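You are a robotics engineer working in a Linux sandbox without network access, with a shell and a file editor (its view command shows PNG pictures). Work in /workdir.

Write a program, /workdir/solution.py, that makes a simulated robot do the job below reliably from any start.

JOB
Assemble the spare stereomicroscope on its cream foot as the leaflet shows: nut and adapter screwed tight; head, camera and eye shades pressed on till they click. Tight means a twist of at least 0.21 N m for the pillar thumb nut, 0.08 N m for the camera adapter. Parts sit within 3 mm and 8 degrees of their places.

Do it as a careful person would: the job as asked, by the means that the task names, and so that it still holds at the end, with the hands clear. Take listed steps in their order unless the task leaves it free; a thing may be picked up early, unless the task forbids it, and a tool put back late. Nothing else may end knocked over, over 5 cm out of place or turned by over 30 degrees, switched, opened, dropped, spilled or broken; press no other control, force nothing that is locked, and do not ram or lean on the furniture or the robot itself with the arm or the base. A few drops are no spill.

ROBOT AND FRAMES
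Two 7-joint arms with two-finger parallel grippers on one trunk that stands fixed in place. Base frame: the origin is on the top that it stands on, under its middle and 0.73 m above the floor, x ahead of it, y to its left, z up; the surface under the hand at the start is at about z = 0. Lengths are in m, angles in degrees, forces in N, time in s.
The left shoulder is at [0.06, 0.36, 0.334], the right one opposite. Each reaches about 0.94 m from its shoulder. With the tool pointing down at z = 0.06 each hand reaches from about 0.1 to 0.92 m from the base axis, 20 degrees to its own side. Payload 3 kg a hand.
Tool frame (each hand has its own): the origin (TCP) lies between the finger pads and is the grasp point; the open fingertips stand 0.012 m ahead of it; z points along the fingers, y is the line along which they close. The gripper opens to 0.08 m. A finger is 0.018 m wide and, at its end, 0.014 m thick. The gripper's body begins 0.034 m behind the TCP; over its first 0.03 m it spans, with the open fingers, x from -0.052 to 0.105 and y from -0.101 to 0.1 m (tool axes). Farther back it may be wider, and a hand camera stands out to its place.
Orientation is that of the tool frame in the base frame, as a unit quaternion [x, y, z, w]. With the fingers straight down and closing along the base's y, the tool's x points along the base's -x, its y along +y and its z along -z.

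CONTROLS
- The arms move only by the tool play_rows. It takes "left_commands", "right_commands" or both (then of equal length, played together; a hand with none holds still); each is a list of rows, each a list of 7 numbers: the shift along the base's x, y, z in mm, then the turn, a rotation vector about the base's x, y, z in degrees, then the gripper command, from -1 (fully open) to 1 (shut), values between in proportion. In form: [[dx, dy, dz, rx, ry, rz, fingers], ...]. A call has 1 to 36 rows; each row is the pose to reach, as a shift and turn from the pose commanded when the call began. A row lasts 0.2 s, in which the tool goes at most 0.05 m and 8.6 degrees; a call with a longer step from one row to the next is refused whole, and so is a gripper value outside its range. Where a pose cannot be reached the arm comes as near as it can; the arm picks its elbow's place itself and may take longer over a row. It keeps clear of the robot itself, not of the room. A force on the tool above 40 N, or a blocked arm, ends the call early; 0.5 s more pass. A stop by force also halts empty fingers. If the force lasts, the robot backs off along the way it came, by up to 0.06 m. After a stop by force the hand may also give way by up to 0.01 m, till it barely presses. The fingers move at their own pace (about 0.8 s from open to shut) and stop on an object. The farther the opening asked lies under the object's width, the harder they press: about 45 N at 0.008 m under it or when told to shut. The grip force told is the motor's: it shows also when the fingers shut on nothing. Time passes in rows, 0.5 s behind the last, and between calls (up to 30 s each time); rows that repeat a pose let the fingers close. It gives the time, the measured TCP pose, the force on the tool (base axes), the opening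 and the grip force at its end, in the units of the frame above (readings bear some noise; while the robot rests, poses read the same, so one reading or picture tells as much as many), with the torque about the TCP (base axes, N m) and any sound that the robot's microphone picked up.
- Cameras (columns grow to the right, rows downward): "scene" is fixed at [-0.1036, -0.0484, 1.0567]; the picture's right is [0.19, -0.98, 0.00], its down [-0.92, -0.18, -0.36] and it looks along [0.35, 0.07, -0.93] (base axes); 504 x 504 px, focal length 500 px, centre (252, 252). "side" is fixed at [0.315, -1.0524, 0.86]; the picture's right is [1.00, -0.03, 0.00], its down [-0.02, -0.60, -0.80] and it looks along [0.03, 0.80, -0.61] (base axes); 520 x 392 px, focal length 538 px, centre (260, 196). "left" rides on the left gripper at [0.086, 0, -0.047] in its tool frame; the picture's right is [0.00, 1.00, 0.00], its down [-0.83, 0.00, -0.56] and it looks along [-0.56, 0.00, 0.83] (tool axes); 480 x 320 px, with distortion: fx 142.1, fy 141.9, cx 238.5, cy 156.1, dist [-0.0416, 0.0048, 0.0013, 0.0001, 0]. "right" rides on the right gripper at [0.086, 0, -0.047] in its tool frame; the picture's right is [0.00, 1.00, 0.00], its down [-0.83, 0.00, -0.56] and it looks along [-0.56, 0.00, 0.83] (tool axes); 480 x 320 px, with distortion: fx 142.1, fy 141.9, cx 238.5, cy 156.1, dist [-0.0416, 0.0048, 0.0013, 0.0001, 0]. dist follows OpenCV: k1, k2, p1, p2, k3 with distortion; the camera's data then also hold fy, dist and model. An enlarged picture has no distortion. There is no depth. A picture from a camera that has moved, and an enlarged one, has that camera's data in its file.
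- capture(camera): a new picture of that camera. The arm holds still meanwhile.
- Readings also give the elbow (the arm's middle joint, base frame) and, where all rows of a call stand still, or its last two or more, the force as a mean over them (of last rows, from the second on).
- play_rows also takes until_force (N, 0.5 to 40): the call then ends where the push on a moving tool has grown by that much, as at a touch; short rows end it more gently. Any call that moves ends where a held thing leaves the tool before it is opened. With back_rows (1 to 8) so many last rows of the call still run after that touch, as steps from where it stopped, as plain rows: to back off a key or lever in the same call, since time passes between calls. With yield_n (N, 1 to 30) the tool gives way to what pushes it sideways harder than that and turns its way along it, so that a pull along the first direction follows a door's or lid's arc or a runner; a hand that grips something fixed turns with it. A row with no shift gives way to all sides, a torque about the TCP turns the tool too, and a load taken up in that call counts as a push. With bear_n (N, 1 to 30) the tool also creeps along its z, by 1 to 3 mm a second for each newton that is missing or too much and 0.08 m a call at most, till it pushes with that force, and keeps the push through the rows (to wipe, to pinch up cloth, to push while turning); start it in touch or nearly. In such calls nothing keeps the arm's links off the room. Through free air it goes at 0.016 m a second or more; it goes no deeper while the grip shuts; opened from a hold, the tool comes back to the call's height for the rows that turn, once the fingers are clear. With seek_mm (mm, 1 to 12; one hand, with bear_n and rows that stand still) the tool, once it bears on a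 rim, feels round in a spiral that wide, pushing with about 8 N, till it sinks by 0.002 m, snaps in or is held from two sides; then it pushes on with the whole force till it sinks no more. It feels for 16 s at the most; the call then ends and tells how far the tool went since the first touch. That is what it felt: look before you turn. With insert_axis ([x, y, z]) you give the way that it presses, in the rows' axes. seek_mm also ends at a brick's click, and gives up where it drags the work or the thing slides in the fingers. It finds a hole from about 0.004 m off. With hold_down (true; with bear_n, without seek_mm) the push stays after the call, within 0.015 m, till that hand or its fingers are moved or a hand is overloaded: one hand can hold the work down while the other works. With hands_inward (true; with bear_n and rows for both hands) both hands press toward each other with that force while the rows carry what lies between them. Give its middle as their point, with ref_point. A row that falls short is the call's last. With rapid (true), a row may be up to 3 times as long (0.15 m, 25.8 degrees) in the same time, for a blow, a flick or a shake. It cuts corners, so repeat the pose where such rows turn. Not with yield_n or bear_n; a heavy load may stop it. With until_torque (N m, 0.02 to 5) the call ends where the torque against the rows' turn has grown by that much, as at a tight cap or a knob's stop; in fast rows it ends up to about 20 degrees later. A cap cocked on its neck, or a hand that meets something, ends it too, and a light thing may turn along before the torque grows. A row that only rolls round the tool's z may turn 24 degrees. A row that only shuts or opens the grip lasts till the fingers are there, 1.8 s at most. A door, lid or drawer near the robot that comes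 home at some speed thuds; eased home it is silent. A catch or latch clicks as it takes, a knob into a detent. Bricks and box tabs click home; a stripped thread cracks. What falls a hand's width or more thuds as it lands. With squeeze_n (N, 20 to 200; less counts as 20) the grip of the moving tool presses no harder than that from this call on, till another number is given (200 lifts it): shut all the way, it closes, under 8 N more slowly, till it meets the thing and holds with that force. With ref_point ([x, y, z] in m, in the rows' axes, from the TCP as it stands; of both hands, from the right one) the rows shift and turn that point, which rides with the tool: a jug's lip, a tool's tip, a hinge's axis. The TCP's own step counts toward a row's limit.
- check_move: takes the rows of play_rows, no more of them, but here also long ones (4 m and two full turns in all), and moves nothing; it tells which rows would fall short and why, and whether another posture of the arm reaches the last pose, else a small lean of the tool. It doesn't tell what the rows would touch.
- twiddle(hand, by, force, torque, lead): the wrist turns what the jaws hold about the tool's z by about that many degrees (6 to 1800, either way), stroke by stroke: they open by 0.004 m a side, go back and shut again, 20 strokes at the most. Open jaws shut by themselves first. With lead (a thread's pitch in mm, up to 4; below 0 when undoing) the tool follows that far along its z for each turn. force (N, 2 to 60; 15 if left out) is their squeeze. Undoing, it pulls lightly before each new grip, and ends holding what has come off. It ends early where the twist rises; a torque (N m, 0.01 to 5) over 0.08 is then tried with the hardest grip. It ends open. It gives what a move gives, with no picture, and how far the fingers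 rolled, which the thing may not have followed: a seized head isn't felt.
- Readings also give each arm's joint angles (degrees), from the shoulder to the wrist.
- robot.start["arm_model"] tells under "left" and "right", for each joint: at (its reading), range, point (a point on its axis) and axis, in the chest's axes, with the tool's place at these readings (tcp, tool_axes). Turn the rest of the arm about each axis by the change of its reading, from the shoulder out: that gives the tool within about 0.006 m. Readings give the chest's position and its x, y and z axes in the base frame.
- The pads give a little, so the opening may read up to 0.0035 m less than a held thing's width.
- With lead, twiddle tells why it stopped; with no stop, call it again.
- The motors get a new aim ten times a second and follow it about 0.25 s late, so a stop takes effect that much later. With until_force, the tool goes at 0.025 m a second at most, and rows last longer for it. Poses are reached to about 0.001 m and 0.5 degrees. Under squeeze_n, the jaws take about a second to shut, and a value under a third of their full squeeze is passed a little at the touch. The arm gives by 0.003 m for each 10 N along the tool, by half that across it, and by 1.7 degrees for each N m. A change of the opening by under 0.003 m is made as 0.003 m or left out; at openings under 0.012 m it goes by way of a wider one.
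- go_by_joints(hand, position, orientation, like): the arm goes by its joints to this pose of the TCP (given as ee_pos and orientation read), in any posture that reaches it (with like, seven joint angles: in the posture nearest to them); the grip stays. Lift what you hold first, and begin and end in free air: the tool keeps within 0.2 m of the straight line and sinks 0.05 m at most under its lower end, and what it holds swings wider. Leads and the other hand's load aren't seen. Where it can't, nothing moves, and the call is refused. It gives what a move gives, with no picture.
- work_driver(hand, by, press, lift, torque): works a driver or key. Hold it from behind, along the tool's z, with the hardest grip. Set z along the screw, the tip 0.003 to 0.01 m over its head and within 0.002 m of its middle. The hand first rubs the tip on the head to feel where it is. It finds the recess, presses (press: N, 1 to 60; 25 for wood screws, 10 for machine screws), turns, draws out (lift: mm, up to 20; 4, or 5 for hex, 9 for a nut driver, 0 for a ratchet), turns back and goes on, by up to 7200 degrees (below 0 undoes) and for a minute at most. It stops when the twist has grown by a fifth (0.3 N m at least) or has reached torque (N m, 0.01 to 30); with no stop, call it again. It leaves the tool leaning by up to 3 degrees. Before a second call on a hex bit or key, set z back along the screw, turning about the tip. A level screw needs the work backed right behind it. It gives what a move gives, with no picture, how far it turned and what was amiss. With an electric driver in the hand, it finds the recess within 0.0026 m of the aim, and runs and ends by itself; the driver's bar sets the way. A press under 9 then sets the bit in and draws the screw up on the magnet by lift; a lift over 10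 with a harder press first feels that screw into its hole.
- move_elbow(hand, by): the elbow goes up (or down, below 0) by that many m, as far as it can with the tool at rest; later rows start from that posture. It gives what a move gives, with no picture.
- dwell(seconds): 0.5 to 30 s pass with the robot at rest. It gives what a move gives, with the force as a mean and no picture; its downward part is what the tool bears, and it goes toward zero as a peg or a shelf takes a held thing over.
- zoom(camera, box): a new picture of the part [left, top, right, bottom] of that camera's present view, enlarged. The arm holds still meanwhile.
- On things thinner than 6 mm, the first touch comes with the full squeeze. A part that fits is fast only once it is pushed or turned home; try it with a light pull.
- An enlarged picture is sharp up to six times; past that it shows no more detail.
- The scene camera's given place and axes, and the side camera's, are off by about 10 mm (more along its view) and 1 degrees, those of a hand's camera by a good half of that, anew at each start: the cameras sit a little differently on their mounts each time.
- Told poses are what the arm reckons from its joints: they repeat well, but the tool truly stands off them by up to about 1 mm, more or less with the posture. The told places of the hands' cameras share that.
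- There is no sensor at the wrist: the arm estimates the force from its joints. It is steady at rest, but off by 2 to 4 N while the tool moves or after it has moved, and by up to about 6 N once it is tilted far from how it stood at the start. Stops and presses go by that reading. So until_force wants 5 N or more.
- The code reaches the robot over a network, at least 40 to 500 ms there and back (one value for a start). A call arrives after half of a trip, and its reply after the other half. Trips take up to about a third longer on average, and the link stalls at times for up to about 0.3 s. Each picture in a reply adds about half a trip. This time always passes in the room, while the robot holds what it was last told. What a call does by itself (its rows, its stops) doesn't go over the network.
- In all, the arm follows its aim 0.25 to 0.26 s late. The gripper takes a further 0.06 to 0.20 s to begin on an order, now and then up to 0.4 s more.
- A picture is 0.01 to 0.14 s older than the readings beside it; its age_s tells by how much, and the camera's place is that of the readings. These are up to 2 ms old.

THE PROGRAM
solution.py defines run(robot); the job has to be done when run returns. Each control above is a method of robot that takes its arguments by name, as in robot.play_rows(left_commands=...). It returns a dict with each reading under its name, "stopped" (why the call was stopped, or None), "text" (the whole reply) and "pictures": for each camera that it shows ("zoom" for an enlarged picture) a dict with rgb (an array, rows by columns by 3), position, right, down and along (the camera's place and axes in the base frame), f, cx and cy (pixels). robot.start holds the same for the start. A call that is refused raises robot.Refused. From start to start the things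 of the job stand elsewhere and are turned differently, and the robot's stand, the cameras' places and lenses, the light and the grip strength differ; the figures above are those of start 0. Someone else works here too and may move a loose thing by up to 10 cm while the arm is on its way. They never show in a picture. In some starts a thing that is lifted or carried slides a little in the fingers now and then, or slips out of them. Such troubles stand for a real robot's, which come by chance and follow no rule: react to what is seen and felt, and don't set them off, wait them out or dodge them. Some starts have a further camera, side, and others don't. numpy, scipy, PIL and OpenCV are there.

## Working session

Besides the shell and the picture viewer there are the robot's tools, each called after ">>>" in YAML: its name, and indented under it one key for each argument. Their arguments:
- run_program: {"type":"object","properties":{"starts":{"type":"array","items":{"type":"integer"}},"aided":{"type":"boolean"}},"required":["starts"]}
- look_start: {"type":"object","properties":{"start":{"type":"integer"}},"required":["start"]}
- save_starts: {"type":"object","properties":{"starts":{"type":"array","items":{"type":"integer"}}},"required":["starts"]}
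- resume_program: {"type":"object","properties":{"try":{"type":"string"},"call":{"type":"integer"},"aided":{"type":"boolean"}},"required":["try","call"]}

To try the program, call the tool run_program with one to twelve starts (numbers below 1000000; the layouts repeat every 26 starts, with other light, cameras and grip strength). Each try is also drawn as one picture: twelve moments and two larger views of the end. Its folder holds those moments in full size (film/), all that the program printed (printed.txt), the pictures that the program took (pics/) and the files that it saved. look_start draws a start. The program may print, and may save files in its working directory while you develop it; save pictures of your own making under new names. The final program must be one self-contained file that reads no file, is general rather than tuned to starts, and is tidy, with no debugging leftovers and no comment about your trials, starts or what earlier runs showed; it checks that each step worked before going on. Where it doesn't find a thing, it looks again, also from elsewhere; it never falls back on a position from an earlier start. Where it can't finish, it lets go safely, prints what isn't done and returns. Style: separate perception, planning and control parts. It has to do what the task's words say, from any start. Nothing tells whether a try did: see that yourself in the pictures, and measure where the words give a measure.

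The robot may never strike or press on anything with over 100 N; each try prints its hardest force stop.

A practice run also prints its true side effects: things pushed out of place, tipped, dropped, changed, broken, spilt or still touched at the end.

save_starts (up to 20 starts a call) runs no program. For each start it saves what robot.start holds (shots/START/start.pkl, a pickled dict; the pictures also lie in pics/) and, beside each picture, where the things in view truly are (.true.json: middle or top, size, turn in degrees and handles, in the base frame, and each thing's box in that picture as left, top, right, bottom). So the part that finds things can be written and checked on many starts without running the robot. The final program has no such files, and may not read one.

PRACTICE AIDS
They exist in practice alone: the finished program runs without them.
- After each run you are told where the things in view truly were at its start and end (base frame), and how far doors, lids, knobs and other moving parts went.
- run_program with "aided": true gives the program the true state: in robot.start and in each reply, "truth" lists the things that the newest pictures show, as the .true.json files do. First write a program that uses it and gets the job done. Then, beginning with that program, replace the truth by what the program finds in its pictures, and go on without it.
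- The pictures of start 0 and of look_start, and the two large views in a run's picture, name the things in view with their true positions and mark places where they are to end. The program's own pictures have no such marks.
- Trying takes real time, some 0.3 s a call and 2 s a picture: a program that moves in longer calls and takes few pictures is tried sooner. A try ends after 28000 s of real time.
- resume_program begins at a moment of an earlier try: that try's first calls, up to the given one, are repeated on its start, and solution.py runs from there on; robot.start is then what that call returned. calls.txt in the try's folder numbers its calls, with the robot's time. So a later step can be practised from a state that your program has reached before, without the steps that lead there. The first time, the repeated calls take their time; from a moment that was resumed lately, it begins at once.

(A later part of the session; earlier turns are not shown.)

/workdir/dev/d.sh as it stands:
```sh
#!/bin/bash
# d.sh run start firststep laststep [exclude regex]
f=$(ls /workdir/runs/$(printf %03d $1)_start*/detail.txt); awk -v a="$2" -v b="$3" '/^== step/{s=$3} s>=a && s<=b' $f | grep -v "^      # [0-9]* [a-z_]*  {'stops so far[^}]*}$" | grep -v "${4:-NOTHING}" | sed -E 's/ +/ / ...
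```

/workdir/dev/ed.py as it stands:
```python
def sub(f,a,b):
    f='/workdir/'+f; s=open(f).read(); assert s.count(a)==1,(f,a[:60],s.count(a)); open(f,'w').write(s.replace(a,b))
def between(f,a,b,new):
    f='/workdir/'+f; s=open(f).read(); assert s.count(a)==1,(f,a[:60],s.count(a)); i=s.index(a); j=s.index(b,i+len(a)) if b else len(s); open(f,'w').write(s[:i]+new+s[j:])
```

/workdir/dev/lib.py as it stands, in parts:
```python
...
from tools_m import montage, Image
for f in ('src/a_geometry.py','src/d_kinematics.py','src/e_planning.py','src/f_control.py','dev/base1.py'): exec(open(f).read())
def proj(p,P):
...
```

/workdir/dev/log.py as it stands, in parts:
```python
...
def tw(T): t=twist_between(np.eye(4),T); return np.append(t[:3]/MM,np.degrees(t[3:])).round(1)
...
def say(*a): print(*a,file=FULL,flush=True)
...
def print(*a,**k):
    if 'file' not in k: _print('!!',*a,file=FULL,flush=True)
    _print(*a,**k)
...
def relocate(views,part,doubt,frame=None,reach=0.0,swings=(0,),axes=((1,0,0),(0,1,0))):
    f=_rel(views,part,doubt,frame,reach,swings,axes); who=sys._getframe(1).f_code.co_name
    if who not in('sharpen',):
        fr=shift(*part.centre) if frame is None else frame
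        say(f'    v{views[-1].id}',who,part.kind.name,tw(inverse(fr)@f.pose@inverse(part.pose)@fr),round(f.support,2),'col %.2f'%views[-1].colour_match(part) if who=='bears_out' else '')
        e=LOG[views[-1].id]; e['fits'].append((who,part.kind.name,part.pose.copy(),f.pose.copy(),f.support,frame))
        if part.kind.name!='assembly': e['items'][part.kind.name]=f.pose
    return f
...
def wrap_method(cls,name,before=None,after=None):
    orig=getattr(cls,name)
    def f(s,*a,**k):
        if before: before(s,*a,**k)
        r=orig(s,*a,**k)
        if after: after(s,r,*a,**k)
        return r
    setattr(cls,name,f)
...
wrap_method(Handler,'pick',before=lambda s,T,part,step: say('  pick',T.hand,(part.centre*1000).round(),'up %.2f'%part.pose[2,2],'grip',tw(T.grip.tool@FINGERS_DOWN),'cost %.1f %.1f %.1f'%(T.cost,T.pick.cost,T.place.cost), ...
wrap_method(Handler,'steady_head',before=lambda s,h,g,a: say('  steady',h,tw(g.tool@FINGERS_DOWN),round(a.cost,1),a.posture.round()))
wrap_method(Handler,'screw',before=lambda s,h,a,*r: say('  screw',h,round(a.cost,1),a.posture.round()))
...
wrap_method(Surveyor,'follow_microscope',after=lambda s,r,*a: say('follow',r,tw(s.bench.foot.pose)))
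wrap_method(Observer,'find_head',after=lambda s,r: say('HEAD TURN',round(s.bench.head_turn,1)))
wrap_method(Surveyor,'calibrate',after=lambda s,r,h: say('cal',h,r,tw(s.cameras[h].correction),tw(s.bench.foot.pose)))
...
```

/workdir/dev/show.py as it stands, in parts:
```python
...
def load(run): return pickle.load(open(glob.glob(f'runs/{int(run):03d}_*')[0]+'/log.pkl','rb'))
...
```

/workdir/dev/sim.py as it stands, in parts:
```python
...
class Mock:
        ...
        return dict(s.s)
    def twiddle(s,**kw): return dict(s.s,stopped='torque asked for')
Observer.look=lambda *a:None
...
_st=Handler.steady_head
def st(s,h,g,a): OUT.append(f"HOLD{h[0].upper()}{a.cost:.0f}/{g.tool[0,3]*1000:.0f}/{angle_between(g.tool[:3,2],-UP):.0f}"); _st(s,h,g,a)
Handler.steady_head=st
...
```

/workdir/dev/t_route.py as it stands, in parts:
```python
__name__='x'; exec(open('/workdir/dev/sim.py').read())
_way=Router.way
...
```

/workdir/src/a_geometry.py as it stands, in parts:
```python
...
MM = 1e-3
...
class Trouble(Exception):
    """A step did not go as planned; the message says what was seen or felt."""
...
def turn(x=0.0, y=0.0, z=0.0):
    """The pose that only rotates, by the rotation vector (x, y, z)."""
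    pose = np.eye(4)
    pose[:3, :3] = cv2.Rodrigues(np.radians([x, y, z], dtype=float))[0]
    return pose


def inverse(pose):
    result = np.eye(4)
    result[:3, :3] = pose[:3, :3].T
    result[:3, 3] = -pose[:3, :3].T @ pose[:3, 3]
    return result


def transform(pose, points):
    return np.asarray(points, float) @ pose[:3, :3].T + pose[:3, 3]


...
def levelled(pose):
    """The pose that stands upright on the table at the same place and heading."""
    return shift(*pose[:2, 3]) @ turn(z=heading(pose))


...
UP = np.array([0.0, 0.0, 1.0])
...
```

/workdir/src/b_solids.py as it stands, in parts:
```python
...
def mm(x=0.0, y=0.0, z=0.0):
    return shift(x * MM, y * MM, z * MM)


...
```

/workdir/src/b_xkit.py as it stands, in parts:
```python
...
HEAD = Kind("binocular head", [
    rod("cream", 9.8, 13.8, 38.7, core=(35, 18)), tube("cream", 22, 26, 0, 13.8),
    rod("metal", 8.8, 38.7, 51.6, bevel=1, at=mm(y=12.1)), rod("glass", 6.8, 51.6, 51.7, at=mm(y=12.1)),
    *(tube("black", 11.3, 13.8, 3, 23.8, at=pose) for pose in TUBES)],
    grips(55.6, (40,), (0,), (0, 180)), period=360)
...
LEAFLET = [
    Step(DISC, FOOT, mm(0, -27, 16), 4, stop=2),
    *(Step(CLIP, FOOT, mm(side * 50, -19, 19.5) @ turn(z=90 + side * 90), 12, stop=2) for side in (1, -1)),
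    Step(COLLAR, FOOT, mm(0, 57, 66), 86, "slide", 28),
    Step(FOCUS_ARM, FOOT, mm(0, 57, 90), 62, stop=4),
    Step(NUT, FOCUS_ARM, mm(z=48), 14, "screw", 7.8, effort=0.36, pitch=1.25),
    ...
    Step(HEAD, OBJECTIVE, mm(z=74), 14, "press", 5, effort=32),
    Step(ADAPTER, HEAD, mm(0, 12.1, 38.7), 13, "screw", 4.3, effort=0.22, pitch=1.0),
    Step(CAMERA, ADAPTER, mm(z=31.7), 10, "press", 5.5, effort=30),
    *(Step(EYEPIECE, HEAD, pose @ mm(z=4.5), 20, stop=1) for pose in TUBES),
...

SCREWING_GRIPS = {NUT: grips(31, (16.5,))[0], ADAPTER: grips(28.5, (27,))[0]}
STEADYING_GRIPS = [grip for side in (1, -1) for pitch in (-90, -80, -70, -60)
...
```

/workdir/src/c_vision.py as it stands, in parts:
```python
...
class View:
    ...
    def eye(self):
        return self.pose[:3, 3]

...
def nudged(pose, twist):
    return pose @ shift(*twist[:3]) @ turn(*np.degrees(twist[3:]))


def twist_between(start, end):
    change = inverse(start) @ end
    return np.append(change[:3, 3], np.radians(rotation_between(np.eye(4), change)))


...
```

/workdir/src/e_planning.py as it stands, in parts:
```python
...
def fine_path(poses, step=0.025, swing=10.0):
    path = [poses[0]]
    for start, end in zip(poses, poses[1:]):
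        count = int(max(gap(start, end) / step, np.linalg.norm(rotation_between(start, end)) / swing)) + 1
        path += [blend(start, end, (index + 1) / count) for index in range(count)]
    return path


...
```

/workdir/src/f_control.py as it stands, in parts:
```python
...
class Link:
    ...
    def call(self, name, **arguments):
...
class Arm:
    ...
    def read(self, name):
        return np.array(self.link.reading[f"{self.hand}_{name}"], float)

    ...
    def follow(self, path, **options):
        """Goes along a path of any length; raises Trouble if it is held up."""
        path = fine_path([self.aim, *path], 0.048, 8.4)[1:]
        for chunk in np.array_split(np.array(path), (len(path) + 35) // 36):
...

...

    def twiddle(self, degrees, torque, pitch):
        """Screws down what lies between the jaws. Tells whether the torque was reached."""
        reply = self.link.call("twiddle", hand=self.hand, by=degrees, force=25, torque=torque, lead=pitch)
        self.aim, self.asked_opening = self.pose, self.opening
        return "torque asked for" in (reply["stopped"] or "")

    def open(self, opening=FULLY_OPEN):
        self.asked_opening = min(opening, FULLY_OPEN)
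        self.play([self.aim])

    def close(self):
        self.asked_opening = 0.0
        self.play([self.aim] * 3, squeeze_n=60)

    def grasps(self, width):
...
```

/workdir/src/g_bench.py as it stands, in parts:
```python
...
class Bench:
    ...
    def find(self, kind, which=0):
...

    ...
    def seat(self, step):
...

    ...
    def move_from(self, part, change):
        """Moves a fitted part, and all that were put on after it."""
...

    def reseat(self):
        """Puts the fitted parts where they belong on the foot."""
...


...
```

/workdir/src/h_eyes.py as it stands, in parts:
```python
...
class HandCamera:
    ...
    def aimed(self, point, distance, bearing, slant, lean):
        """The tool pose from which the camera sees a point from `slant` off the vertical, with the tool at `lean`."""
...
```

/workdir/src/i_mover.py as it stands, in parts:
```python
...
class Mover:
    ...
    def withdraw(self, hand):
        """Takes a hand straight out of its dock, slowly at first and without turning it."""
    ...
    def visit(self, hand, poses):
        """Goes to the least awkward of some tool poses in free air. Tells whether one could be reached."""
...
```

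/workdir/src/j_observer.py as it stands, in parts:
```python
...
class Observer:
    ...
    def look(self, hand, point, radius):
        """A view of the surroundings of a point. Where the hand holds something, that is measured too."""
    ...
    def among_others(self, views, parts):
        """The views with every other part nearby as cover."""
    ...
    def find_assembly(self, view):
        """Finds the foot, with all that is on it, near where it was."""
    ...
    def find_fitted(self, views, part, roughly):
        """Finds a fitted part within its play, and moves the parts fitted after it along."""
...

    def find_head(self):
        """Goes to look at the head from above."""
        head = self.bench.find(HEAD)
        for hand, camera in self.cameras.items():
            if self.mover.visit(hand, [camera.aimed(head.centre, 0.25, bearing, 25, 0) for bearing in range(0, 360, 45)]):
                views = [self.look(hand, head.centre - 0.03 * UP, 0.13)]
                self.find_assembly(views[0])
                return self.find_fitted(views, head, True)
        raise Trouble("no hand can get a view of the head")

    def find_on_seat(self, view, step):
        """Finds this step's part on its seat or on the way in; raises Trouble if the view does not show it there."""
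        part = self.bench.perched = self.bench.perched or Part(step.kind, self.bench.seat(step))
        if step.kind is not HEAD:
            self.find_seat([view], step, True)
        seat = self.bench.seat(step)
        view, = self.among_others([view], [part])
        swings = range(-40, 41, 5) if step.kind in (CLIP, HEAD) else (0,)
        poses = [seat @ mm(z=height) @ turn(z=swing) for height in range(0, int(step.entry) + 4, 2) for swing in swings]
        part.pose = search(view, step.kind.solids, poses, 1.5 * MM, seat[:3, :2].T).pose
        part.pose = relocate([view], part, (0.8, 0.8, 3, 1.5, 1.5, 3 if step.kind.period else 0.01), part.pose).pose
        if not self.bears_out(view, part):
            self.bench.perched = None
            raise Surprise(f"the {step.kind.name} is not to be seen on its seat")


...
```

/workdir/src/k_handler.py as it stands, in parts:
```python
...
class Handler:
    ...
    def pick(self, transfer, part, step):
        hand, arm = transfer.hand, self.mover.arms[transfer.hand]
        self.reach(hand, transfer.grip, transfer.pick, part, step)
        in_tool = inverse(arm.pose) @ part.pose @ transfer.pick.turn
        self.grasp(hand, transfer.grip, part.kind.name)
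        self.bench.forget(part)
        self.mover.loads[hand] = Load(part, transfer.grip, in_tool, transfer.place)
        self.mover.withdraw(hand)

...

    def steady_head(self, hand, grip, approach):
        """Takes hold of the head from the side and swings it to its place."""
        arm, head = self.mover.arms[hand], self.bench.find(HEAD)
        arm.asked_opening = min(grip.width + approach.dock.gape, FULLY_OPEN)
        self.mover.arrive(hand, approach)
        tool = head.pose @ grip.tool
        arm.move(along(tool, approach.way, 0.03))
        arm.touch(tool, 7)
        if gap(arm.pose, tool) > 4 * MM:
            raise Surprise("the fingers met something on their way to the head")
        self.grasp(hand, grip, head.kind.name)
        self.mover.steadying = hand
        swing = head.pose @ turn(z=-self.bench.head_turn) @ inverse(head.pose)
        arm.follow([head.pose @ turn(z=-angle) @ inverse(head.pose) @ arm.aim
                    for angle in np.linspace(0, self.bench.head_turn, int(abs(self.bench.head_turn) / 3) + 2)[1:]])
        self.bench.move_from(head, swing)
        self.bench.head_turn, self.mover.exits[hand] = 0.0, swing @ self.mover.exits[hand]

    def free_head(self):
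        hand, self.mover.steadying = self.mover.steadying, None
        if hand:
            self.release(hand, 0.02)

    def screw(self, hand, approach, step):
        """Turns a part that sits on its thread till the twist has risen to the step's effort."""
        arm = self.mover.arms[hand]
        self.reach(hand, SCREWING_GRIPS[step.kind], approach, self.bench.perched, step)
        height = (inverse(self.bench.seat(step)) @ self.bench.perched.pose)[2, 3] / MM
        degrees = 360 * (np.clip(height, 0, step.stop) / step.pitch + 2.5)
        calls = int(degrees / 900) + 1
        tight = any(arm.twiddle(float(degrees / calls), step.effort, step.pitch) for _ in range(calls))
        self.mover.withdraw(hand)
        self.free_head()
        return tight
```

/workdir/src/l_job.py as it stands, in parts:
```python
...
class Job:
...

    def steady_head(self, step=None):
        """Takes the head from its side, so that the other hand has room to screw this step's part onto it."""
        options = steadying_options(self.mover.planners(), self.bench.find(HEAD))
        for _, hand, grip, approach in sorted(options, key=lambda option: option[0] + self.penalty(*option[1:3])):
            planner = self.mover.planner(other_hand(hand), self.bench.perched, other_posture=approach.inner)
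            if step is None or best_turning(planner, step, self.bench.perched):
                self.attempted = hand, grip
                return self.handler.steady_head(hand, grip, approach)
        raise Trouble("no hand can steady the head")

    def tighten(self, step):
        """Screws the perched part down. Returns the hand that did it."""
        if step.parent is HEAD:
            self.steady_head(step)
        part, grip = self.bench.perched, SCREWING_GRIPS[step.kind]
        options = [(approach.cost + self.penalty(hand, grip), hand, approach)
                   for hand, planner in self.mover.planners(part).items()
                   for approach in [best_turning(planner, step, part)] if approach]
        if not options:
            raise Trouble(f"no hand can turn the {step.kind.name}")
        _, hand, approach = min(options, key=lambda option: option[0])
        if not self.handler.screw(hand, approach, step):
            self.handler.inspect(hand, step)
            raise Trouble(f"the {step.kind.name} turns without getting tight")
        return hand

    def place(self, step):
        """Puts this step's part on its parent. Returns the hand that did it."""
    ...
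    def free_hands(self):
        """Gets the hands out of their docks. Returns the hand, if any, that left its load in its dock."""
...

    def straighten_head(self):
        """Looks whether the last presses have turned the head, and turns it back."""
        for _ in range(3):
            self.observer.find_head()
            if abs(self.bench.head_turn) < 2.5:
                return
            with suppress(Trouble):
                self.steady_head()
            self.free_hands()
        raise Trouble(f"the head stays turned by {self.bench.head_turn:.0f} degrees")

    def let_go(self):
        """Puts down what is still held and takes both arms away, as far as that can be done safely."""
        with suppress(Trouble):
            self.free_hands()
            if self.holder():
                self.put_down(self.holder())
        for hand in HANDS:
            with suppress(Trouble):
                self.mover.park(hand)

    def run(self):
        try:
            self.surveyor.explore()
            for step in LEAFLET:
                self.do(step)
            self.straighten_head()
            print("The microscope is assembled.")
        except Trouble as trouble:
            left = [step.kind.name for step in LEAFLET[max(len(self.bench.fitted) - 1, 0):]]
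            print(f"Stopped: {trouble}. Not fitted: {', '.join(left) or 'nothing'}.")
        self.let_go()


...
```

```bash
cd /workdir && W=260 dev/d.sh 35 12 17 "bears_out\|find_loose\|find_assembly\|find_on_seat" | sed -n '12,200p' | grep -v "find_load"; ls runs/035_start0/film | tail -4
```

```text
 feel 473 7 HALT [ 0.6 -0.4 4.3 0. -0.2 0.1] [ 0. -1.8 3.1]
 v92 find_fitted binocular head [-0. -0.5 -0. 0. -0. 0.5] 0.74 
 ON SEAT camera adapter [-0.3 0.4 5.8 -0. 0. 0. ]
 steady right [ 38. 0. 25. 127.3 -0. 127.3] 1.2 [ 33. 17. -11. 144. 96. 91. -161.]
 feel 480 7 free [-0.2 0.3 0.1 0. 0. 0.2] [-4.6 -2.7 -0.3]
 closed 481 57.4 43.6
 screw left 0.0 [ 45. -22. -1. 145. -1. 57. -29.]
 v93 find_fitted binocular head [ 0. 0.7 0.2 -0.1 -0. -0.5] 0.66 
 ON SEAT camera adapter [-1.6 0.2 5.4 0. 0.5 0. ]
 v94 find_fitted binocular head [ 0. 0.1 0.5 -0. 0. -0.1] 0.66 
 ON SEAT camera adapter [-1. -0. 3.8 -0. 0.8 -0. ]
 feel 489 8 free [-0.3 0.3 -0.5 -0.1 -0.1 0.2] [0.1 0.7 0.7]
 # 490 twiddle {'fingers rolled': 231.0, 'strokes': 3}
 # 491 twiddle the twist at the wrist rose to the torque asked for {'fingers rolled': 622.0, 'strokes': 5}
 v95 find_fitted binocular head [ 2.2 -0.6 -0.4 0. -0. -1.1] 0.71 
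 ON SEAT camera adapter [ 0.2 0.8 1.7 0.5 -0. 0. ]
== step 13 camera call 495 t 1049.7 foot [370.9 77.9 -73.5] head -1.7
 pick right [ 406. -371. 17.] up 1.00 grip [ 0. 0. 26. 0. 0. 0.] cost 1.2 1.0 0.3 [ 1. -8. -3. 166. -1. 22. -1.] [ 59. -4. -3. 123. -0. 61. 101.]
 feel 504 8 free [-0.9 -0.5 -0.1 -0.4 0.1 0.3] [-0.9 -0.6 1.4]
 closed 505 42.9 44.9
 v98 find_fitted binocular head [ 2.6 0.8 -0.1 -0. 0. 0.1] 0.59 
 v98 find_fitted camera adapter [ 0.7 0.3 0. -0. 0. 0. ] 0.56 
 v99 find_fitted binocular head [ 0.1 -0.1 -0.1 -0.1 0. -0. ] 0.68 
 v99 find_fitted camera adapter [ 0.1 -0. 0.1 -0. 0. -0. ] 0.45 
 feel 516 7 HALT [-0.6 -0.3 8.3 0.1 -0. -0.1] [-1.5 -0.9 3.7]
 feel 517 7 HALT [-0.5 -0.2 8.5 0.3 0.2 -0.1] [-2.3 -0.4 4. ]
 # 518 play_rows stopped in row 2 (right hand): it sank and bears again, or is held from two sides; the commanded pose is now the measured one {'the right tool went since the first touch': [0.0001, 0.0, -0.0054], 'heard': 'snap'}
 seek 518 [-0.3 -0. 2.8 0.2 -0.2 0.8] [-2.2 -2.4 1.9]
 feel 519 7 HALT [-0.2 -0.1 2.1 0.2 -0.2 0.4] [-1.5 -1.9 0.2]
 feel 520 7 HALT [-0.2 0.1 1.9 -0.2 0. 0. ] [-2.2 -2.9 -0.1]
== step 14 eyepiece call 522 t 1113.6 foot [370.9 78.3 -73.2] head -1.7
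 pick left [ 430. -184. 25.] up 1.00 grip [ 0. 0. 37. 0. 0. 0.] cost 0.2 0.1 0.1 [ 57. 32. -2. 102. 1. 45. 55.] [ 66. -26. 2. 150. -35. 57. 13.]
 feel 536 8 free [ 0.2 0.1 -0.2 -0.1 -0.1 -0.2] [-0.8 1.5 0.1]
 closed 537 27.8 45.1
 v102 find_fitted binocular head [ 0.8 0.4 -0. 0. 0. -0.8] 0.69 
 v103 find_fitted binocular head [-0.1 -0.1 -0.1 0. 0. -0.3] 0.69 
 feel 545 7 HALT [-0.3 0.6 0.4 0.1 0. 0. ] [0.4 2.6 0. ]
 feel 546 7 HALT [0. 0.6 0.4 0.1 0. 0. ] [0.6 3.2 0.9]
 v104 find_fitted binocular head [ 0.5 0.2 -0. 0. 0. 0.2] 0.65 
 ON SEAT eyepiece [ 0.3 -0.6 0.1 -0.3 -0.1 0. ]
== step 15 eyepiece call 549 t 1156.3 foot [371.4 76.7 -73.1] head -2.5
 pick left [194. 1. 25.] up 1.00 grip [ 0. 0. 37. 0. 0. 0.] cost 1.0 0.4 0.6 [ 73. -5. -4. 159. -1. 25. -125.] [ 83. -39. -14. 159. -44. 65. 17.]
 feel 556 8 free [ 0.1 0.6 -0.2 0.1 0. 0.1] [-0.7 1.2 -0.6]
 closed 557 27.8 45.0
 v107 find_fitted binocular head [ 3.1 0.7 -0. 0. 0. 0.3] 0.7 
 v108 find_fitted binocular head [ 0.1 0.3 -0.1 0. 0. -0.1] 0.69 
 feel 568 7 HALT [-0.5 0.6 0.3 0.1 0.1 -0.1] [-1. 2.5 -1. ]
 feel 569 7 HALT [-0.4 0.7 0.4 0.1 0.1 -0.1] [-1.4 2.7 -0.6]
 v109 find_fitted binocular head [-0.2 -0.3 -0.1 -0. 0. 0.2] 0.67 
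 ON SEAT eyepiece [ 0.4 -0.2 -0.2 0. 0.3 -0. ]
== step 16 eye shade call 572 t 1194.3 foot [370.4 78.5 -73.3] head -2.2
 pick left [ 450. -121. 9.] up 1.00 grip [ 0. 0. 16. 0. 0. 0.] cost 0.6 0.5 0.1 [ 66. 30. -16. 112. 12. 40. 43.] [ 69. -27. 0. 150. -35. 59. 13.]
 feel 579 8 free [ 0.2 -0.1 -0.1 0. 0. -0.1] [0. 1.1 0.9]
 closed 580 34.5 44.9
 v112 find_fitted binocular head [ 0.1 0.4 -0. 0. 0. -0.2] 0.69 
 v112 find_fitted eyepiece [ 0.4 -0.3 -0. 0.2 0. 0. ] 0.62 
 v113 find_fitted binocular head [-0.1 -0. -0.1 0. 0. -0.2] 0.66 
 v113 find_fitted eyepiece [-0. 0.2 0.1 -0.1 0.3 -0. ] 0.61 
 feel 589 7 HALT [-0.6 0.1 5.7 0.1 0.2 0. ] [-0.4 2.2 0.3]
 feel 590 7 HALT [-0. 0.8 5.1 0.1 0.2 0. ] [0. 2.2 0.4]
 # 591 play_rows {'the left tool went since the first touch': [0.0007, 0.0017, -0.0001]}
 seek 591 [-1.1 1.3 0.6 -0. -0.5 -1. ] [-0.4 -0.9 8. ]
 feel 592 7 HALT [-1. 1.5 0.7 0.2 -0.4 0.3] [0.4 0.4 2.4]
 feel 593 7 HALT [-1.7 1.7 1.1 -0.4 0.2 0.5] [0.2 0.4 2.6]
 feel 594 10.0 HALT [-1.7 1.9 0.8 -0.1 0.1 0.2] [-0.3 0.8 2. ]
 # 595 play_rows {'heard': 'snap'}
 feel 595 14.0 HALT [-1.9 1.8 -0.3 -0.1 0.1 0.2] [-0.4 0.6 -0.6]
== step 17 eye shade call 597 t 1248.8 foot [371.4 75.4 -73. ] head -2.5
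 pick left [ 555. -227. 9.] up 1.00 grip [ 0. 0. 16. 0. -15. 0.] cost 1.7 0.5 0.5 [ 57. 57. -7. 62. -10. 64. 103.] [ 70. -32. -4. 151. -24. 71. -131.]
 feel 603 8 free [-0.3 -0.5 -0.2 0. 0.1 0.3] [-0.2 2.1 0.6]
 closed 604 33.9 45.3
 v116 find_fitted binocular head [-0. 0.3 -0.1 -0. 0. 0.2] 0.66 
 v116 find_fitted eyepiece [-0.1 -0.4 -0.1 -0. 0. -0. ] 0.65 
 v117 find_fitted binocular head [-0.3 0.1 0. -0. 0. -0.1] 0.69 
 v117 find_fitted eyepiece [ 0.8 0.3 -0. 0.1 -0.4 0. ] 0.7 
 feel 614 7 HALT [-0.3 -0.2 5.3 0.1 0.5 0.2] [0.7 1.8 0.6]
 feel 615 7 HALT [ 0.3 0.3 5.2 -0. -0.3 0. ] [1.4 2.6 0.3]
 # 616 play_rows {'the left tool went since the first touch': [-0.0009, 0.0002, -0.0007]}
 seek 616 [ 0.3 0.3 0.8 -0. 0.3 -0.1] [1.9 3. 7.2]
 feel 617 7 HALT [ 0.1 0.3 1.1 -0. 0.3 -0.6] [1.1 2.1 3. ]
 feel 618 7 HALT [ 0.7 0.4 1.7 0. -0.1 -0.2] [1.2 1.9 3.5]
 feel 619 10.0 HALT [ 0.5 0.1 1.5 -0.1 0.2 -0.2] [1.1 1.9 2.9]
 # 620 play_rows {'heard': 'snap'}
 feel 620 14.0 HALT [ 0.9 0.2 0.7 0.1 -0.2 -0.1] [1. 1.7 2.5]
 v118 find_fitted binocular head [-0.5 0.6 -0. 0. 0. 0.7] 0.66 
HEAD TURN -1.7
!! The microscope is assembled.
!! calls 626 t 1321.0 cpu 93
08_852s.png
09_1001s.png
10_1173s.png
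11_1321s.png
```

```bash
cd /workdir && ls start0/pics shots/0/pics; python3 -c "
import json
d=json.load(open('shots/0/pics/000_scene.true.json')); print(d.keys()); print(d['things'][0]); print({k:v for k,v in d.items() if k!='things'})"; grep -l "twiddle" runs/*/calls.txt; grep -h -i "twiddle\|rolled" runs/0[012]*/printed.txt | cut -c1-330 | tail -22
```

```text
shots/0/pics:
000_left.json
000_left.png
000_left.true.json
000_right.json
000_right.png
000_right.true.json
000_scene.json
000_scene.png
000_scene.true.json
000_side.json
000_side.png
000_side.true.json

start0/pics:
000_left.json
000_left.png
000_right.json
000_right.png
000_scene.json
000_scene.png
000_side.json
000_side.png
dict_keys(['time_s', 'things'])
{'name': 'microscope foot', 'centre': [0.371, 0.078, 0.076], 'size': [0.144, 0.174, 0.152], 'yaw': -73.0, 'tilt': 0, 'foot_top_z': [0.0, 0.152], 'box': [205, 168, 271, 260]}
{'time_s': 0.0}
runs/012_start0/calls.txt
runs/013_start0/calls.txt
runs/014_start0/calls.txt
runs/015_start0/calls.txt
runs/016_start0/calls.txt
runs/017_start0/calls.txt
runs/018_start0/calls.txt
runs/019_start0/calls.txt
runs/020_start0/calls.txt
runs/021_start0/calls.txt
runs/022_start0/calls.txt
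runs/023_start0/calls.txt
runs/024_start0/calls.txt
runs/030_start0/calls.txt
runs/031_start0/calls.txt
runs/035_start0/calls.txt
      # 192 twiddle  {'left_mean force': [0.39, 0.19, -0.11], 'right_mean force': [-0.36, -1.81, 1.29], 'fingers rolled': 720.0, 'strokes': 5}
      # 194 twiddle  {'left_mean force': [0.43, 0.27, -0.22], 'right_mean force': [-0.58, -0.65, 1.14], 'fingers rolled': 720.0, 'strokes': 5}
      # 196 twiddle  {'left_mean force': [0.53, 0.33, -0.15], 'right_mean force': [0.42, -0.26, 0.65], 'fingers rolled': 720.0, 'strokes': 5}
      # 198 twiddle the twist at the wrist rose to the torque asked for {'left_mean force': [0.23, -0.03, 0.0], 'right_mean force': [-0.14, -1.03, 0.37], 'fingers rolled': 54.0, 'strokes': 3}
      # 198 twiddle  {'fingers rolled': 99.0, 'strokes': 2}
      # 199 twiddle the twist at the wrist rose to the torque asked for {'fingers rolled': 0.0, 'strokes': 2}
      # 200 twiddle the twist at the wrist rose to the torque asked for {'fingers rolled': 0.0, 'strokes': 2}
      # 201 twiddle the twist at the wrist rose to the torque asked for {'fingers rolled': 0.0, 'strokes': 2}
      # 202 twiddle the twist at the wrist rose to the torque asked for {'fingers rolled': 0.0, 'strokes': 2}
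      # 203 twiddle the twist at the wrist rose to the torque asked for {'fingers rolled': 1.0, 'strokes': 2}
      # 204 twiddle  {'fingers rolled': 40.0, 'strokes': 1}
      # 205 twiddle  {'fingers rolled': 40.0, 'strokes': 2}
      # 206 twiddle  {'fingers rolled': 40.0, 'strokes': 1}
      # 207 twiddle  {'fingers rolled': 40.0, 'strokes': 1}
      # 384 twiddle  {'fingers rolled': 360.0, 'strokes': 4}
      # 386 twiddle  {'fingers rolled': 360.0, 'strokes': 4}
      # 388 twiddle the twist at the wrist rose to the torque asked for {'fingers rolled': 196.0, 'strokes': 4}
```

```bash
cd /workdir && for r in runs/02[1-4]_start0; do echo $r; grep -n -i -B2 -A3 "twiddle" $r/printed.txt | grep -i "twiddle\|adapter" | cut -c1-200 | tail -9; done; sed -n '486,494p' runs/035_start0/calls.txt
```

```text
runs/021_start0
runs/022_start0
runs/023_start0
runs/024_start0
486 954.0 s play_rows
487 954.1 s zoom
488 955.7 s play_rows
489 957.7 s play_rows
490 1001.2 s twiddle
491 1044.4 s twiddle
492 1046.2 s play_rows
493 1048.1 s play_rows
494 1049.7 s play_rows
```

```bash
cd /workdir && for r in runs/01[2-9]_start0 runs/02[0-4]_start0; do echo $r $(wc -l < $r/printed.txt) $(ls $r | tr '\n' ' '); done; grep -B12 -A8 "388 twiddle" runs/0*/printed.txt | cut -c1-200 | sed 's/.*printed.txt//' | head -50
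```

```text
runs/012_start0 73 calls.txt film film.png log.pkl pics printed.txt solution.py states.pkl
runs/013_start0 31 calls.txt film film.png log.pkl pics printed.txt solution.py states.pkl
runs/014_start0 21 calls.txt film film.png pics printed.txt solution.py
runs/015_start0 1 calls.txt film film.png pics printed.txt solution.py
runs/016_start0 89 calls.txt film film.png log.pkl pics printed.txt solution.py states.pkl
runs/017_start0 30 calls.txt film film.png log.pkl pics printed.txt solution.py states.pkl
runs/018_start0 29 calls.txt film film.png log.pkl pics printed.txt solution.py states.pkl
runs/019_start0 122 calls.txt film film.png log.pkl pics printed.txt solution.py states.pkl
runs/020_start0 29 calls.txt film film.png log.pkl pics printed.txt solution.py states.pkl
runs/021_start0 29 calls.txt film film.png pics printed.txt solution.py
runs/022_start0 51 calls.txt film film.png pics printed.txt solution.py
runs/023_start0 65 calls.txt film film.png log.pkl pics printed.txt solution.py states.pkl
runs/024_start0 69 calls.txt film film.png log.pkl pics printed.txt solution.py states.pkl
-  felt True [ 0.7 -0.3  4.3 -0.1 -0.5 -0.2] [ 1.9 -2.   2.7]
-   truth [('binocular he', [0.339, 0.069, 0.203], -77.0, [0.09, 0.071, 0.07]), ('camera adapt', [0.358, 0.073, 0.232], 27.0, [0.029, 0.029, 0.041])]
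-  opened [-0.7  0.   4.3 -0.   0.1 -0.2] [ 0.6 -2.   2.9]
-  CHECK [ 0.1 -0.7  3.4 -0.2 -0.   0. ] 0.8
-   truth [('binocular he', [0.339, 0.069, 0.203], -77.0, [0.09, 0.071, 0.07]), ('camera adapt', [0.358, 0.073, 0.232], 27.0, [0.029, 0.029, 0.041])]
-  regrip look left [-1.1 -0.4 -0.5 -0.3  0.7  0. ] 0.6
-      # 384 twiddle  {'fingers rolled': 360.0, 'strokes': 4}
-  tw [-1.5  0.9 -0.8 -0.1  0.2  0.3]
-   truth [('zoom objecti', [0.345, 0.07, 0.138], 117.0, [0.051, 0.051, 0.088]), ('binocular he', [0.339, 0.068, 0.203], -71.0, [0.09, 0.071, 0.07]), ('camera adapt', [0.358
-      # 386 twiddle  {'fingers rolled': 360.0, 'strokes': 4}
-  tw [-0.9  1.8 -0.4 -0.3  0.1  0.5]
-   truth [('zoom objecti', [0.346, 0.07, 0.138], 122.0, [0.051, 0.051, 0.088]), ('binocular he', [0.34, 0.067, 0.203], -66.0, [0.09, 0.071, 0.07]), ('camera adapt', [0.358,
:      # 388 twiddle the twist at the wrist rose to the torque asked for {'fingers rolled': 196.0, 'strokes': 4}
-  tw [ -1.    1.1  -1.1  -0.4   0.4 -13.8]
-   truth [('zoom objecti', [0.346, 0.07, 0.138], 93.0, [0.051, 0.051, 0.088]), ('binocular he', [0.339, 0.071, 0.203], -95.0, [0.09, 0.071, 0.07]), ('camera adapt', [0.359,
-  CHECK [ 5.8 -1.1 -2.7 -0.   0.3 -0. ] 0.6
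```

```bash
cd /workdir && cat > /tmp/e.py <<'EOF'
exec(open('/workdir/dev/ed.py').read())
f='src/b_xkit.py'
sub(f,'mm(0, 12.1, 38.7), 13, "screw", 4.3,','mm(0, 12.1, 40.3), 11.4, "screw", 2.7,')
sub(f,'10, "press", 5.5, effort=30','10, "press", 6.5, effort=30')
sub(f,'SCREWING_GRIPS =','HEAD_STEP = next(step for step in LEAFLET if step.kind is HEAD)\n\nSCREWING_GRIPS =')
between('src/f_control.py','    def twiddle(','    def open(','''    def twiddle(self, degrees, torque, pitch):
        """Screws down what lies between the jaws, by so many degrees at most. Tells whether the torque was reached."""
        for _ in range(12):
            reply = self.link.call("twiddle", hand=self.hand, by=float(np.clip(degrees, 180, 900)), force=25,
                                   torque=torque, lead=pitch)
            self.aim, self.asked_opening = self.pose, self.opening
            degrees -= reply["fingers rolled"]
            if "torque asked for" in (reply["stopped"] or ""):
                return True
            if degrees <= 0:
                break
        return False

''')
f='src/k_handler.py'
between(f,'        degrees = 360 *','        self.mover.withdraw(hand)','''        tight = arm.twiddle(360 * (np.clip(height, 0, step.stop) / step.pitch + 2.5), step.effort, step.pitch)
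''')
sub(f,'''grip, approach):
        """Takes hold of the head from the side and swings it to its place."""''','''grip, approach, offset):
        """Takes hold of the head from the side and brings it back from an offset to its place."""''')
between(f,'        swing = head.pose','    def free_head','''        goal = head.pose @ inverse(offset)
        arm.follow([pose @ inverse(head.pose) @ arm.aim for pose in fine_path([head.pose, goal], MM, 3)[1:]])
        swing = goal @ inverse(head.pose)
        self.bench.move_from(head, swing)
        self.bench.head_turn, self.mover.exits[hand] = 0.0, swing @ self.mover.exits[hand]

''')
f='src/l_job.py'
sub(f,'''    def steady_head(self, step=None):
        """Takes the head from its side, so that the other hand has room to screw this step's part onto it."""''','''    def steady_head(self, offset, step=None):
        """Takes the head from its side and sets it right, so that the other hand has room for a step's screwing."""''')
sub(f,'steady_head(hand, grip, approach)','steady_head(hand, grip, approach, offset)')
sub(f,'self.steady_head(step)','self.steady_head(turn(z=self.bench.head_turn), step)')
between(f,'    def straighten_head','    def let_go','''    def centre_head(self):
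        """Looks whether the pressing has pushed or turned the head aside in its loose fit, and sets it right."""
        for attempt in range(4):
            offset, head = self.observer.head_offset(), self.bench.find(HEAD)
            centres = transform(inverse(head.pose), [part.centre for part in self.bench.fitted[self.bench.fitted.index(head):]])
            miss = np.linalg.norm(transform(offset, centres) - centres, axis=1).max() / MM
            if miss < (2, 2, 2.5, 3)[attempt]:
                return
            if attempt < 3:
                with suppress(Trouble):
                    self.steady_head(offset)
                self.free_hands()
        raise Trouble(f"the head stays {miss:.0f} mm beside its place")

''')
sub(f,'self.straighten_head()','self.centre_head()')
between('src/j_observer.py','    def find_head(self):','    def find_on_seat(','''    def head_offset(self):
        """Goes to look at the microscope with each hand. Returns the head's pose relative to its place over the foot."""
        foot, head, offsets = self.bench.foot, self.bench.find(HEAD), []
        for (hand, camera), side in zip(self.cameras.items(), (-90, 90)):
            if self.mover.visit(hand, [camera.aimed(head.centre, 0.22, side + aside, 22, 0) for aside in (0, -30, 30, -60, 60)]):
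                view = self.look(hand, head.centre - 0.06 * UP, 0.13)
                self.find_assembly(view)
                foot.pose = levelled(relocate(self.among_others([view], [foot]), foot, (2, 2, 0.2, 0.03, 0.03, 1), foot.pose).pose)
                self.bench.reseat()
                self.find_fitted([view], head, True)
                offsets.append(twist_between(self.bench.seat(HEAD_STEP), head.pose))
        if not offsets:
            raise Trouble("no hand can get a view of the head")
        return levelled(nudged(np.eye(4), np.mean(offsets, axis=0)))

''')
f='dev/log.py'
sub(f,"wrap_method(Observer,'find_head',after=lambda s,r: say('HEAD TURN',round(s.bench.head_turn,1)))","wrap_method(Observer,'head_offset',after=lambda s,r: say('HEAD OFFSET',tw(r)))")
sub(f,"before=lambda s,h,g,a: say('  steady'","before=lambda s,h,g,a,o: say('  steady'")
f='dev/sim.py'
sub(f,'def st(s,h,g,a):','def st(s,h,g,a,o):'); sub(f,'_st(s,h,g,a)','_st(s,h,g,a,o)'); sub(f,"stopped='torque asked for')","stopped='torque asked for',**{'fingers rolled':100})")
EOF
python3 /tmp/e.py && ./mk.sh dev/log.py; cat > dev/s.sh <<'EOF'
#!/bin/bash
# s.sh run : short digest of a run's log
for f in /workdir/runs/$(printf %03d $1)_start*/detail.txt; do echo $f; grep -a "^!!\|^cal\|^follow\|HEAD OFF\|set down\|seek\|twiddle\|ROUTE.*False\|      # [0-9]* [a-z_]* [a-z]" $f | sed -E 's/ +/ /g; s/the commanded pose is now the measured one//; s/the (left|right) tool went since the first touch/went/; s/stopped in row . \((left|right) hand\)//' | cut -c1-${W:-130}; 
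awk '/^== step/{s=$3} /bears_out/{n=NF; if($(n-2)<0.4||$n<0.4) printf "[%s %s %s %s] ",s,$1,$(n-2),$n} END{print ""}' $f; done
EOF
chmod +x dev/s.sh
```

```text
(no output)
```

>>> run_program:
  starts: [1,2,3]

```text
start 1: the program ran to its end; ended at 1273 s after 749 calls; force stops 0; side effects: none; picture: runs/036_start1/film.png
truly, at the start (base frame, m): microscope foot middle [0.378, -0.018, 0.076], turned -89.0 degrees; stage disc middle [0.135, 0.245, 0.005], turned -140.0 degrees; stage clip middle [0.249, 0.254, 0.009], turned 64.0 degrees; stage clip middle [0.299, 0.114, 0.009], turned 109.0 degrees; stop collar middle [0.236, -0.037, 0.012], turned 179.0 degrees; focus arm middle [0.387, 0.225, 0.024], turned -90.0 degrees; blue focus wheel middle [0.508, 0.268, 0.01], turned -113.0 degrees; blue focus wheel middle [0.221, 0.183, 0.01], turned -138.0 degrees; yellow-banded light ring middle [0.177, -0.131, 0.018], turned -89.0 degrees; zoom objective middle [0.126, 0.029, 0.044], turned -41.0 degrees; ribbed zoom ring middle [0.173, -0.231, 0.01], turned 178.0 degrees; eyepiece middle [0.425, 0.147, 0.025], turned 179.0 degrees; eyepiece middle [0.211, 0.058, 0.025], turned 3.0 degrees; pillar thumb nut middle [0.305, 0.407, 0.01], turned 12.0 degrees; binocular head middle [0.341, -0.173, 0.035], turned -104.0 degrees; camera adapter middle [0.449, -0.269, 0.015], turned 171.0 degrees
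truly, at the end (base frame, m): microscope foot middle [0.378, -0.018, 0.076], turned -89.0 degrees; stage disc middle [0.351, -0.019, 0.021], turned 159.0 degrees; stage clip middle [0.359, 0.018, 0.029], turned -90.0 degrees; stage clip middle [0.359, -0.054, 0.029], turned 91.0 degrees; stop collar middle [0.435, -0.017, 0.078], turned -89.0 degrees; focus arm middle [0.387, -0.017, 0.114], turned -90.0 degrees; blue focus wheel middle [0.26, 0.379, 0.01], turned 159.0 degrees; blue focus wheel middle [0.221, 0.183, 0.01], turned -138.0 degrees; yellow-banded light ring middle [0.177, -0.131, 0.018], turned -89.0 degrees; zoom objective middle [0.126, 0.029, 0.044], turned -41.0 degrees; ribbed zoom ring middle [0.173, -0.231, 0.01], turned 178.0 degrees; eyepiece middle [0.341, 0.261, 0.025], turned 149.0 degrees; eyepiece middle [0.211, 0.058, 0.025], turned 3.0 degrees; pillar thumb nut middle [0.466, 0.399, 0.015], turned -15.0 degrees; binocular head middle [0.341, -0.173, 0.035], turned -104.0 degrees; camera adapter middle [0.449, -0.269, 0.015], turned 171.0 degrees
stage disc: the stage disc is not where it was
focus arm: the right arm was held up: stopped in row 7 (right hand): the held thing left the tool; the commanded pose is now the measured one
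focus arm: the left arm was held up: stopped in row 4 (left hand): the held thing left the tool; the commanded pose is now the measured one
pillar thumb nut: the right arm was held up: stopped in row 5 (right hand): the held thing left the tool; the commanded pose is now the measured one
pillar thumb nut: no hand can bring the pillar thumb nut to its seat
pillar thumb nut: no hand can bring the pillar thumb nut to its seat
pillar thumb nut: the right arm was held up: stopped in row 7 (right hand): the held thing left the tool; the commanded pose is now the measured one
pillar thumb nut: no hand can bring the pillar thumb nut to its seat
pillar thumb nut: no hand can bring the pillar thumb nut to its seat
pillar thumb nut: no hand can bring the pillar thumb nut to its seat
pillar thumb nut: no hand can bring the pillar thumb nut to its seat
Stopped: the pillar thumb nut could not be fitted. Not fitted: pillar thumb nut, focus wheel, focus wheel, light ring, zoom objective, zoom ring, binocular head, camera adapter, camera, eyepiece, eyepiece, eye shade, eye shade.
calls 749 t 1272.7 cpu 282

start 2: the program ran to its end; ended at 1300 s after 623 calls; force stops 0; side effects: none; picture: runs/036_start2/film.png
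truly, at the start (base frame, m): microscope foot middle [0.374, 0.145, 0.076], turned -88.0 degrees; stage disc middle [0.198, 0.2, 0.005], turned 8.0 degrees; stage clip middle [0.217, 0.402, 0.009], turned -122.0 degrees; stage clip middle [0.492, 0.44, 0.009], turned 49.0 degrees; stop collar middle [0.249, 0.297, 0.012], turned -51.0 degrees; focus arm middle [0.373, 0.377, 0.024], turned -109.0 degrees; blue focus wheel middle [0.265, 0.475, 0.01], turned 3.0 degrees; blue focus wheel middle [0.399, 0.472, 0.01], turned 170.0 degrees; yellow-banded light ring middle [0.294, -0.129, 0.018], turned -18.0 degrees; zoom objective middle [0.127, -0.176, 0.044], turned -17.0 degrees; ribbed zoom ring middle [0.155, 0.024, 0.01], turned 63.0 degrees; eyepiece middle [0.511, -0.084, 0.025], turned -102.0 degrees; eyepiece middle [0.377, -0.253, 0.025], turned -145.0 degrees; pillar thumb nut middle [0.355, 0.534, 0.01], turned 12.0 degrees; binocular head middle [0.369, -0.016, 0.035], turned -14.0 degrees; camera adapter middle [0.44, -0.231, 0.015], turned -174.0 degrees
truly, at the end (base frame, m): microscope foot middle [0.375, 0.145, 0.076], turned -87.0 degrees; stage disc middle [0.348, 0.143, 0.021], turned -169.0 degrees; stage clip middle [0.354, 0.18, 0.029], turned -86.0 degrees; stage clip middle [0.358, 0.108, 0.029], turned 93.0 degrees; stop collar middle [0.432, 0.148, 0.078], turned 94.0 degrees; focus arm middle [0.384, 0.145, 0.114], turned -86.0 degrees; blue focus wheel middle [0.43, 0.18, 0.116], turned -176.0 degrees; blue focus wheel middle [0.434, 0.116, 0.116], turned -176.0 degrees; yellow-banded light ring middle [0.348, 0.142, 0.12], turned -73.0 degrees; zoom objective middle [0.348, 0.142, 0.138], turned -28.0 degrees; ribbed zoom ring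 middle [0.348, 0.142, 0.158], turned -159.0 degrees; eyepiece middle [0.317, 0.111, 0.236], turned -98.0 degrees; eyepiece middle [0.314, 0.17, 0.236], turned -56.0 degrees; pillar thumb nut middle [0.432, 0.148, 0.147], turned -169.0 degrees; binocular head middle [0.342, 0.142, 0.203], turned -87.0 degrees; camera adapter middle [0.361, 0.143, 0.229], turned 154.0 degrees
stage clip: the left arm has no free way
The microscope is assembled.
calls 623 t 1300.5 cpu 73

start 3: the program ran to its end; ended at 1330 s after 626 calls; force stops 0; side effects: none; picture: runs/036_start3/film.png
truly, at the start (base frame, m): microscope foot middle [0.338, 0.072, 0.076], turned -96.0 degrees; stage disc middle [0.153, 0.177, 0.005], turned 172.0 degrees; stage clip middle [0.25, 0.277, 0.009], turned 164.0 degrees; stage clip middle [0.333, 0.486, 0.009], turned 72.0 degrees; stop collar middle [0.276, 0.356, 0.012], turned 174.0 degrees; focus arm middle [0.413, 0.225, 0.024], turned -88.0 degrees; blue focus wheel middle [0.168, 0.298, 0.01], turned -144.0 degrees; blue focus wheel middle [0.437, 0.342, 0.01], turned 140.0 degrees; yellow-banded light ring middle [0.183, 0.0, 0.018], turned -165.0 degrees; zoom objective middle [0.161, -0.235, 0.044], turned -169.0 degrees; ribbed zoom ring middle [0.524, -0.397, 0.01], turned -57.0 degrees; eyepiece middle [0.35, -0.234, 0.025], turned 89.0 degrees; eyepiece middle [0.269, -0.241, 0.025], turned 13.0 degrees; pillar thumb nut middle [0.348, 0.341, 0.01], turned 31.0 degrees; binocular head middle [0.249, -0.114, 0.035], turned 92.0 degrees; camera adapter middle [0.454, -0.14, 0.015], turned 37.0 degrees
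truly, at the end (base frame, m): microscope foot middle [0.339, 0.072, 0.076], turned -95.0 degrees; stage disc middle [0.312, 0.075, 0.021], turned -13.0 degrees; stage clip middle [0.316, 0.038, 0.029], turned 85.0 degrees; stage clip middle [0.323, 0.11, 0.029], turned -95.0 degrees; stop collar middle [0.395, 0.067, 0.078], turned -95.0 degrees; focus arm middle [0.348, 0.071, 0.114], turned -95.0 degrees; blue focus wheel middle [0.398, 0.099, 0.116], turned 174.0 degrees; blue focus wheel middle [0.392, 0.035, 0.116], turned 175.0 degrees; yellow-banded light ring middle [0.312, 0.074, 0.12], turned -31.0 degrees; zoom objective middle [0.313, 0.074, 0.138], turned 171.0 degrees; ribbed zoom ring middle [0.313, 0.074, 0.158], turned -99.0 degrees; eyepiece middle [0.35, -0.234, 0.025], turned 89.0 degrees; eyepiece middle [0.379, 0.26, 0.025], turned -32.0 degrees; pillar thumb nut middle [0.395, 0.067, 0.147], turned -89.0 degrees; binocular head middle [0.131, -0.135, 0.036], turned 86.0 degrees; camera adapter middle [0.454, -0.14, 0.015], turned 37.0 degrees
focus wheel: the focus wheel sits 3 mm high and 0 degrees off
focus wheel: the focus wheel is not where it was
binocular head: the left arm was held up: stopped in row 7 (left hand): the held thing left the tool; the commanded pose is now the measured one
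binocular head: no hand can bring the binocular head to its seat
binocular head: no hand can bring the binocular head to its seat
binocular head: no hand can bring the binocular head to its seat
binocular head: no hand can bring the binocular head to its seat
binocular head: no hand can bring the binocular head to its seat
binocular head: no hand can bring the binocular head to its seat
binocular head: no hand can bring the binocular head to its seat
Stopped: the binocular head could not be fitted. Not fitted: binocular head, camera adapter, camera, eyepiece, eyepiece, eye shade, eye shade.
calls 626 t 1329.5 cpu 101
```

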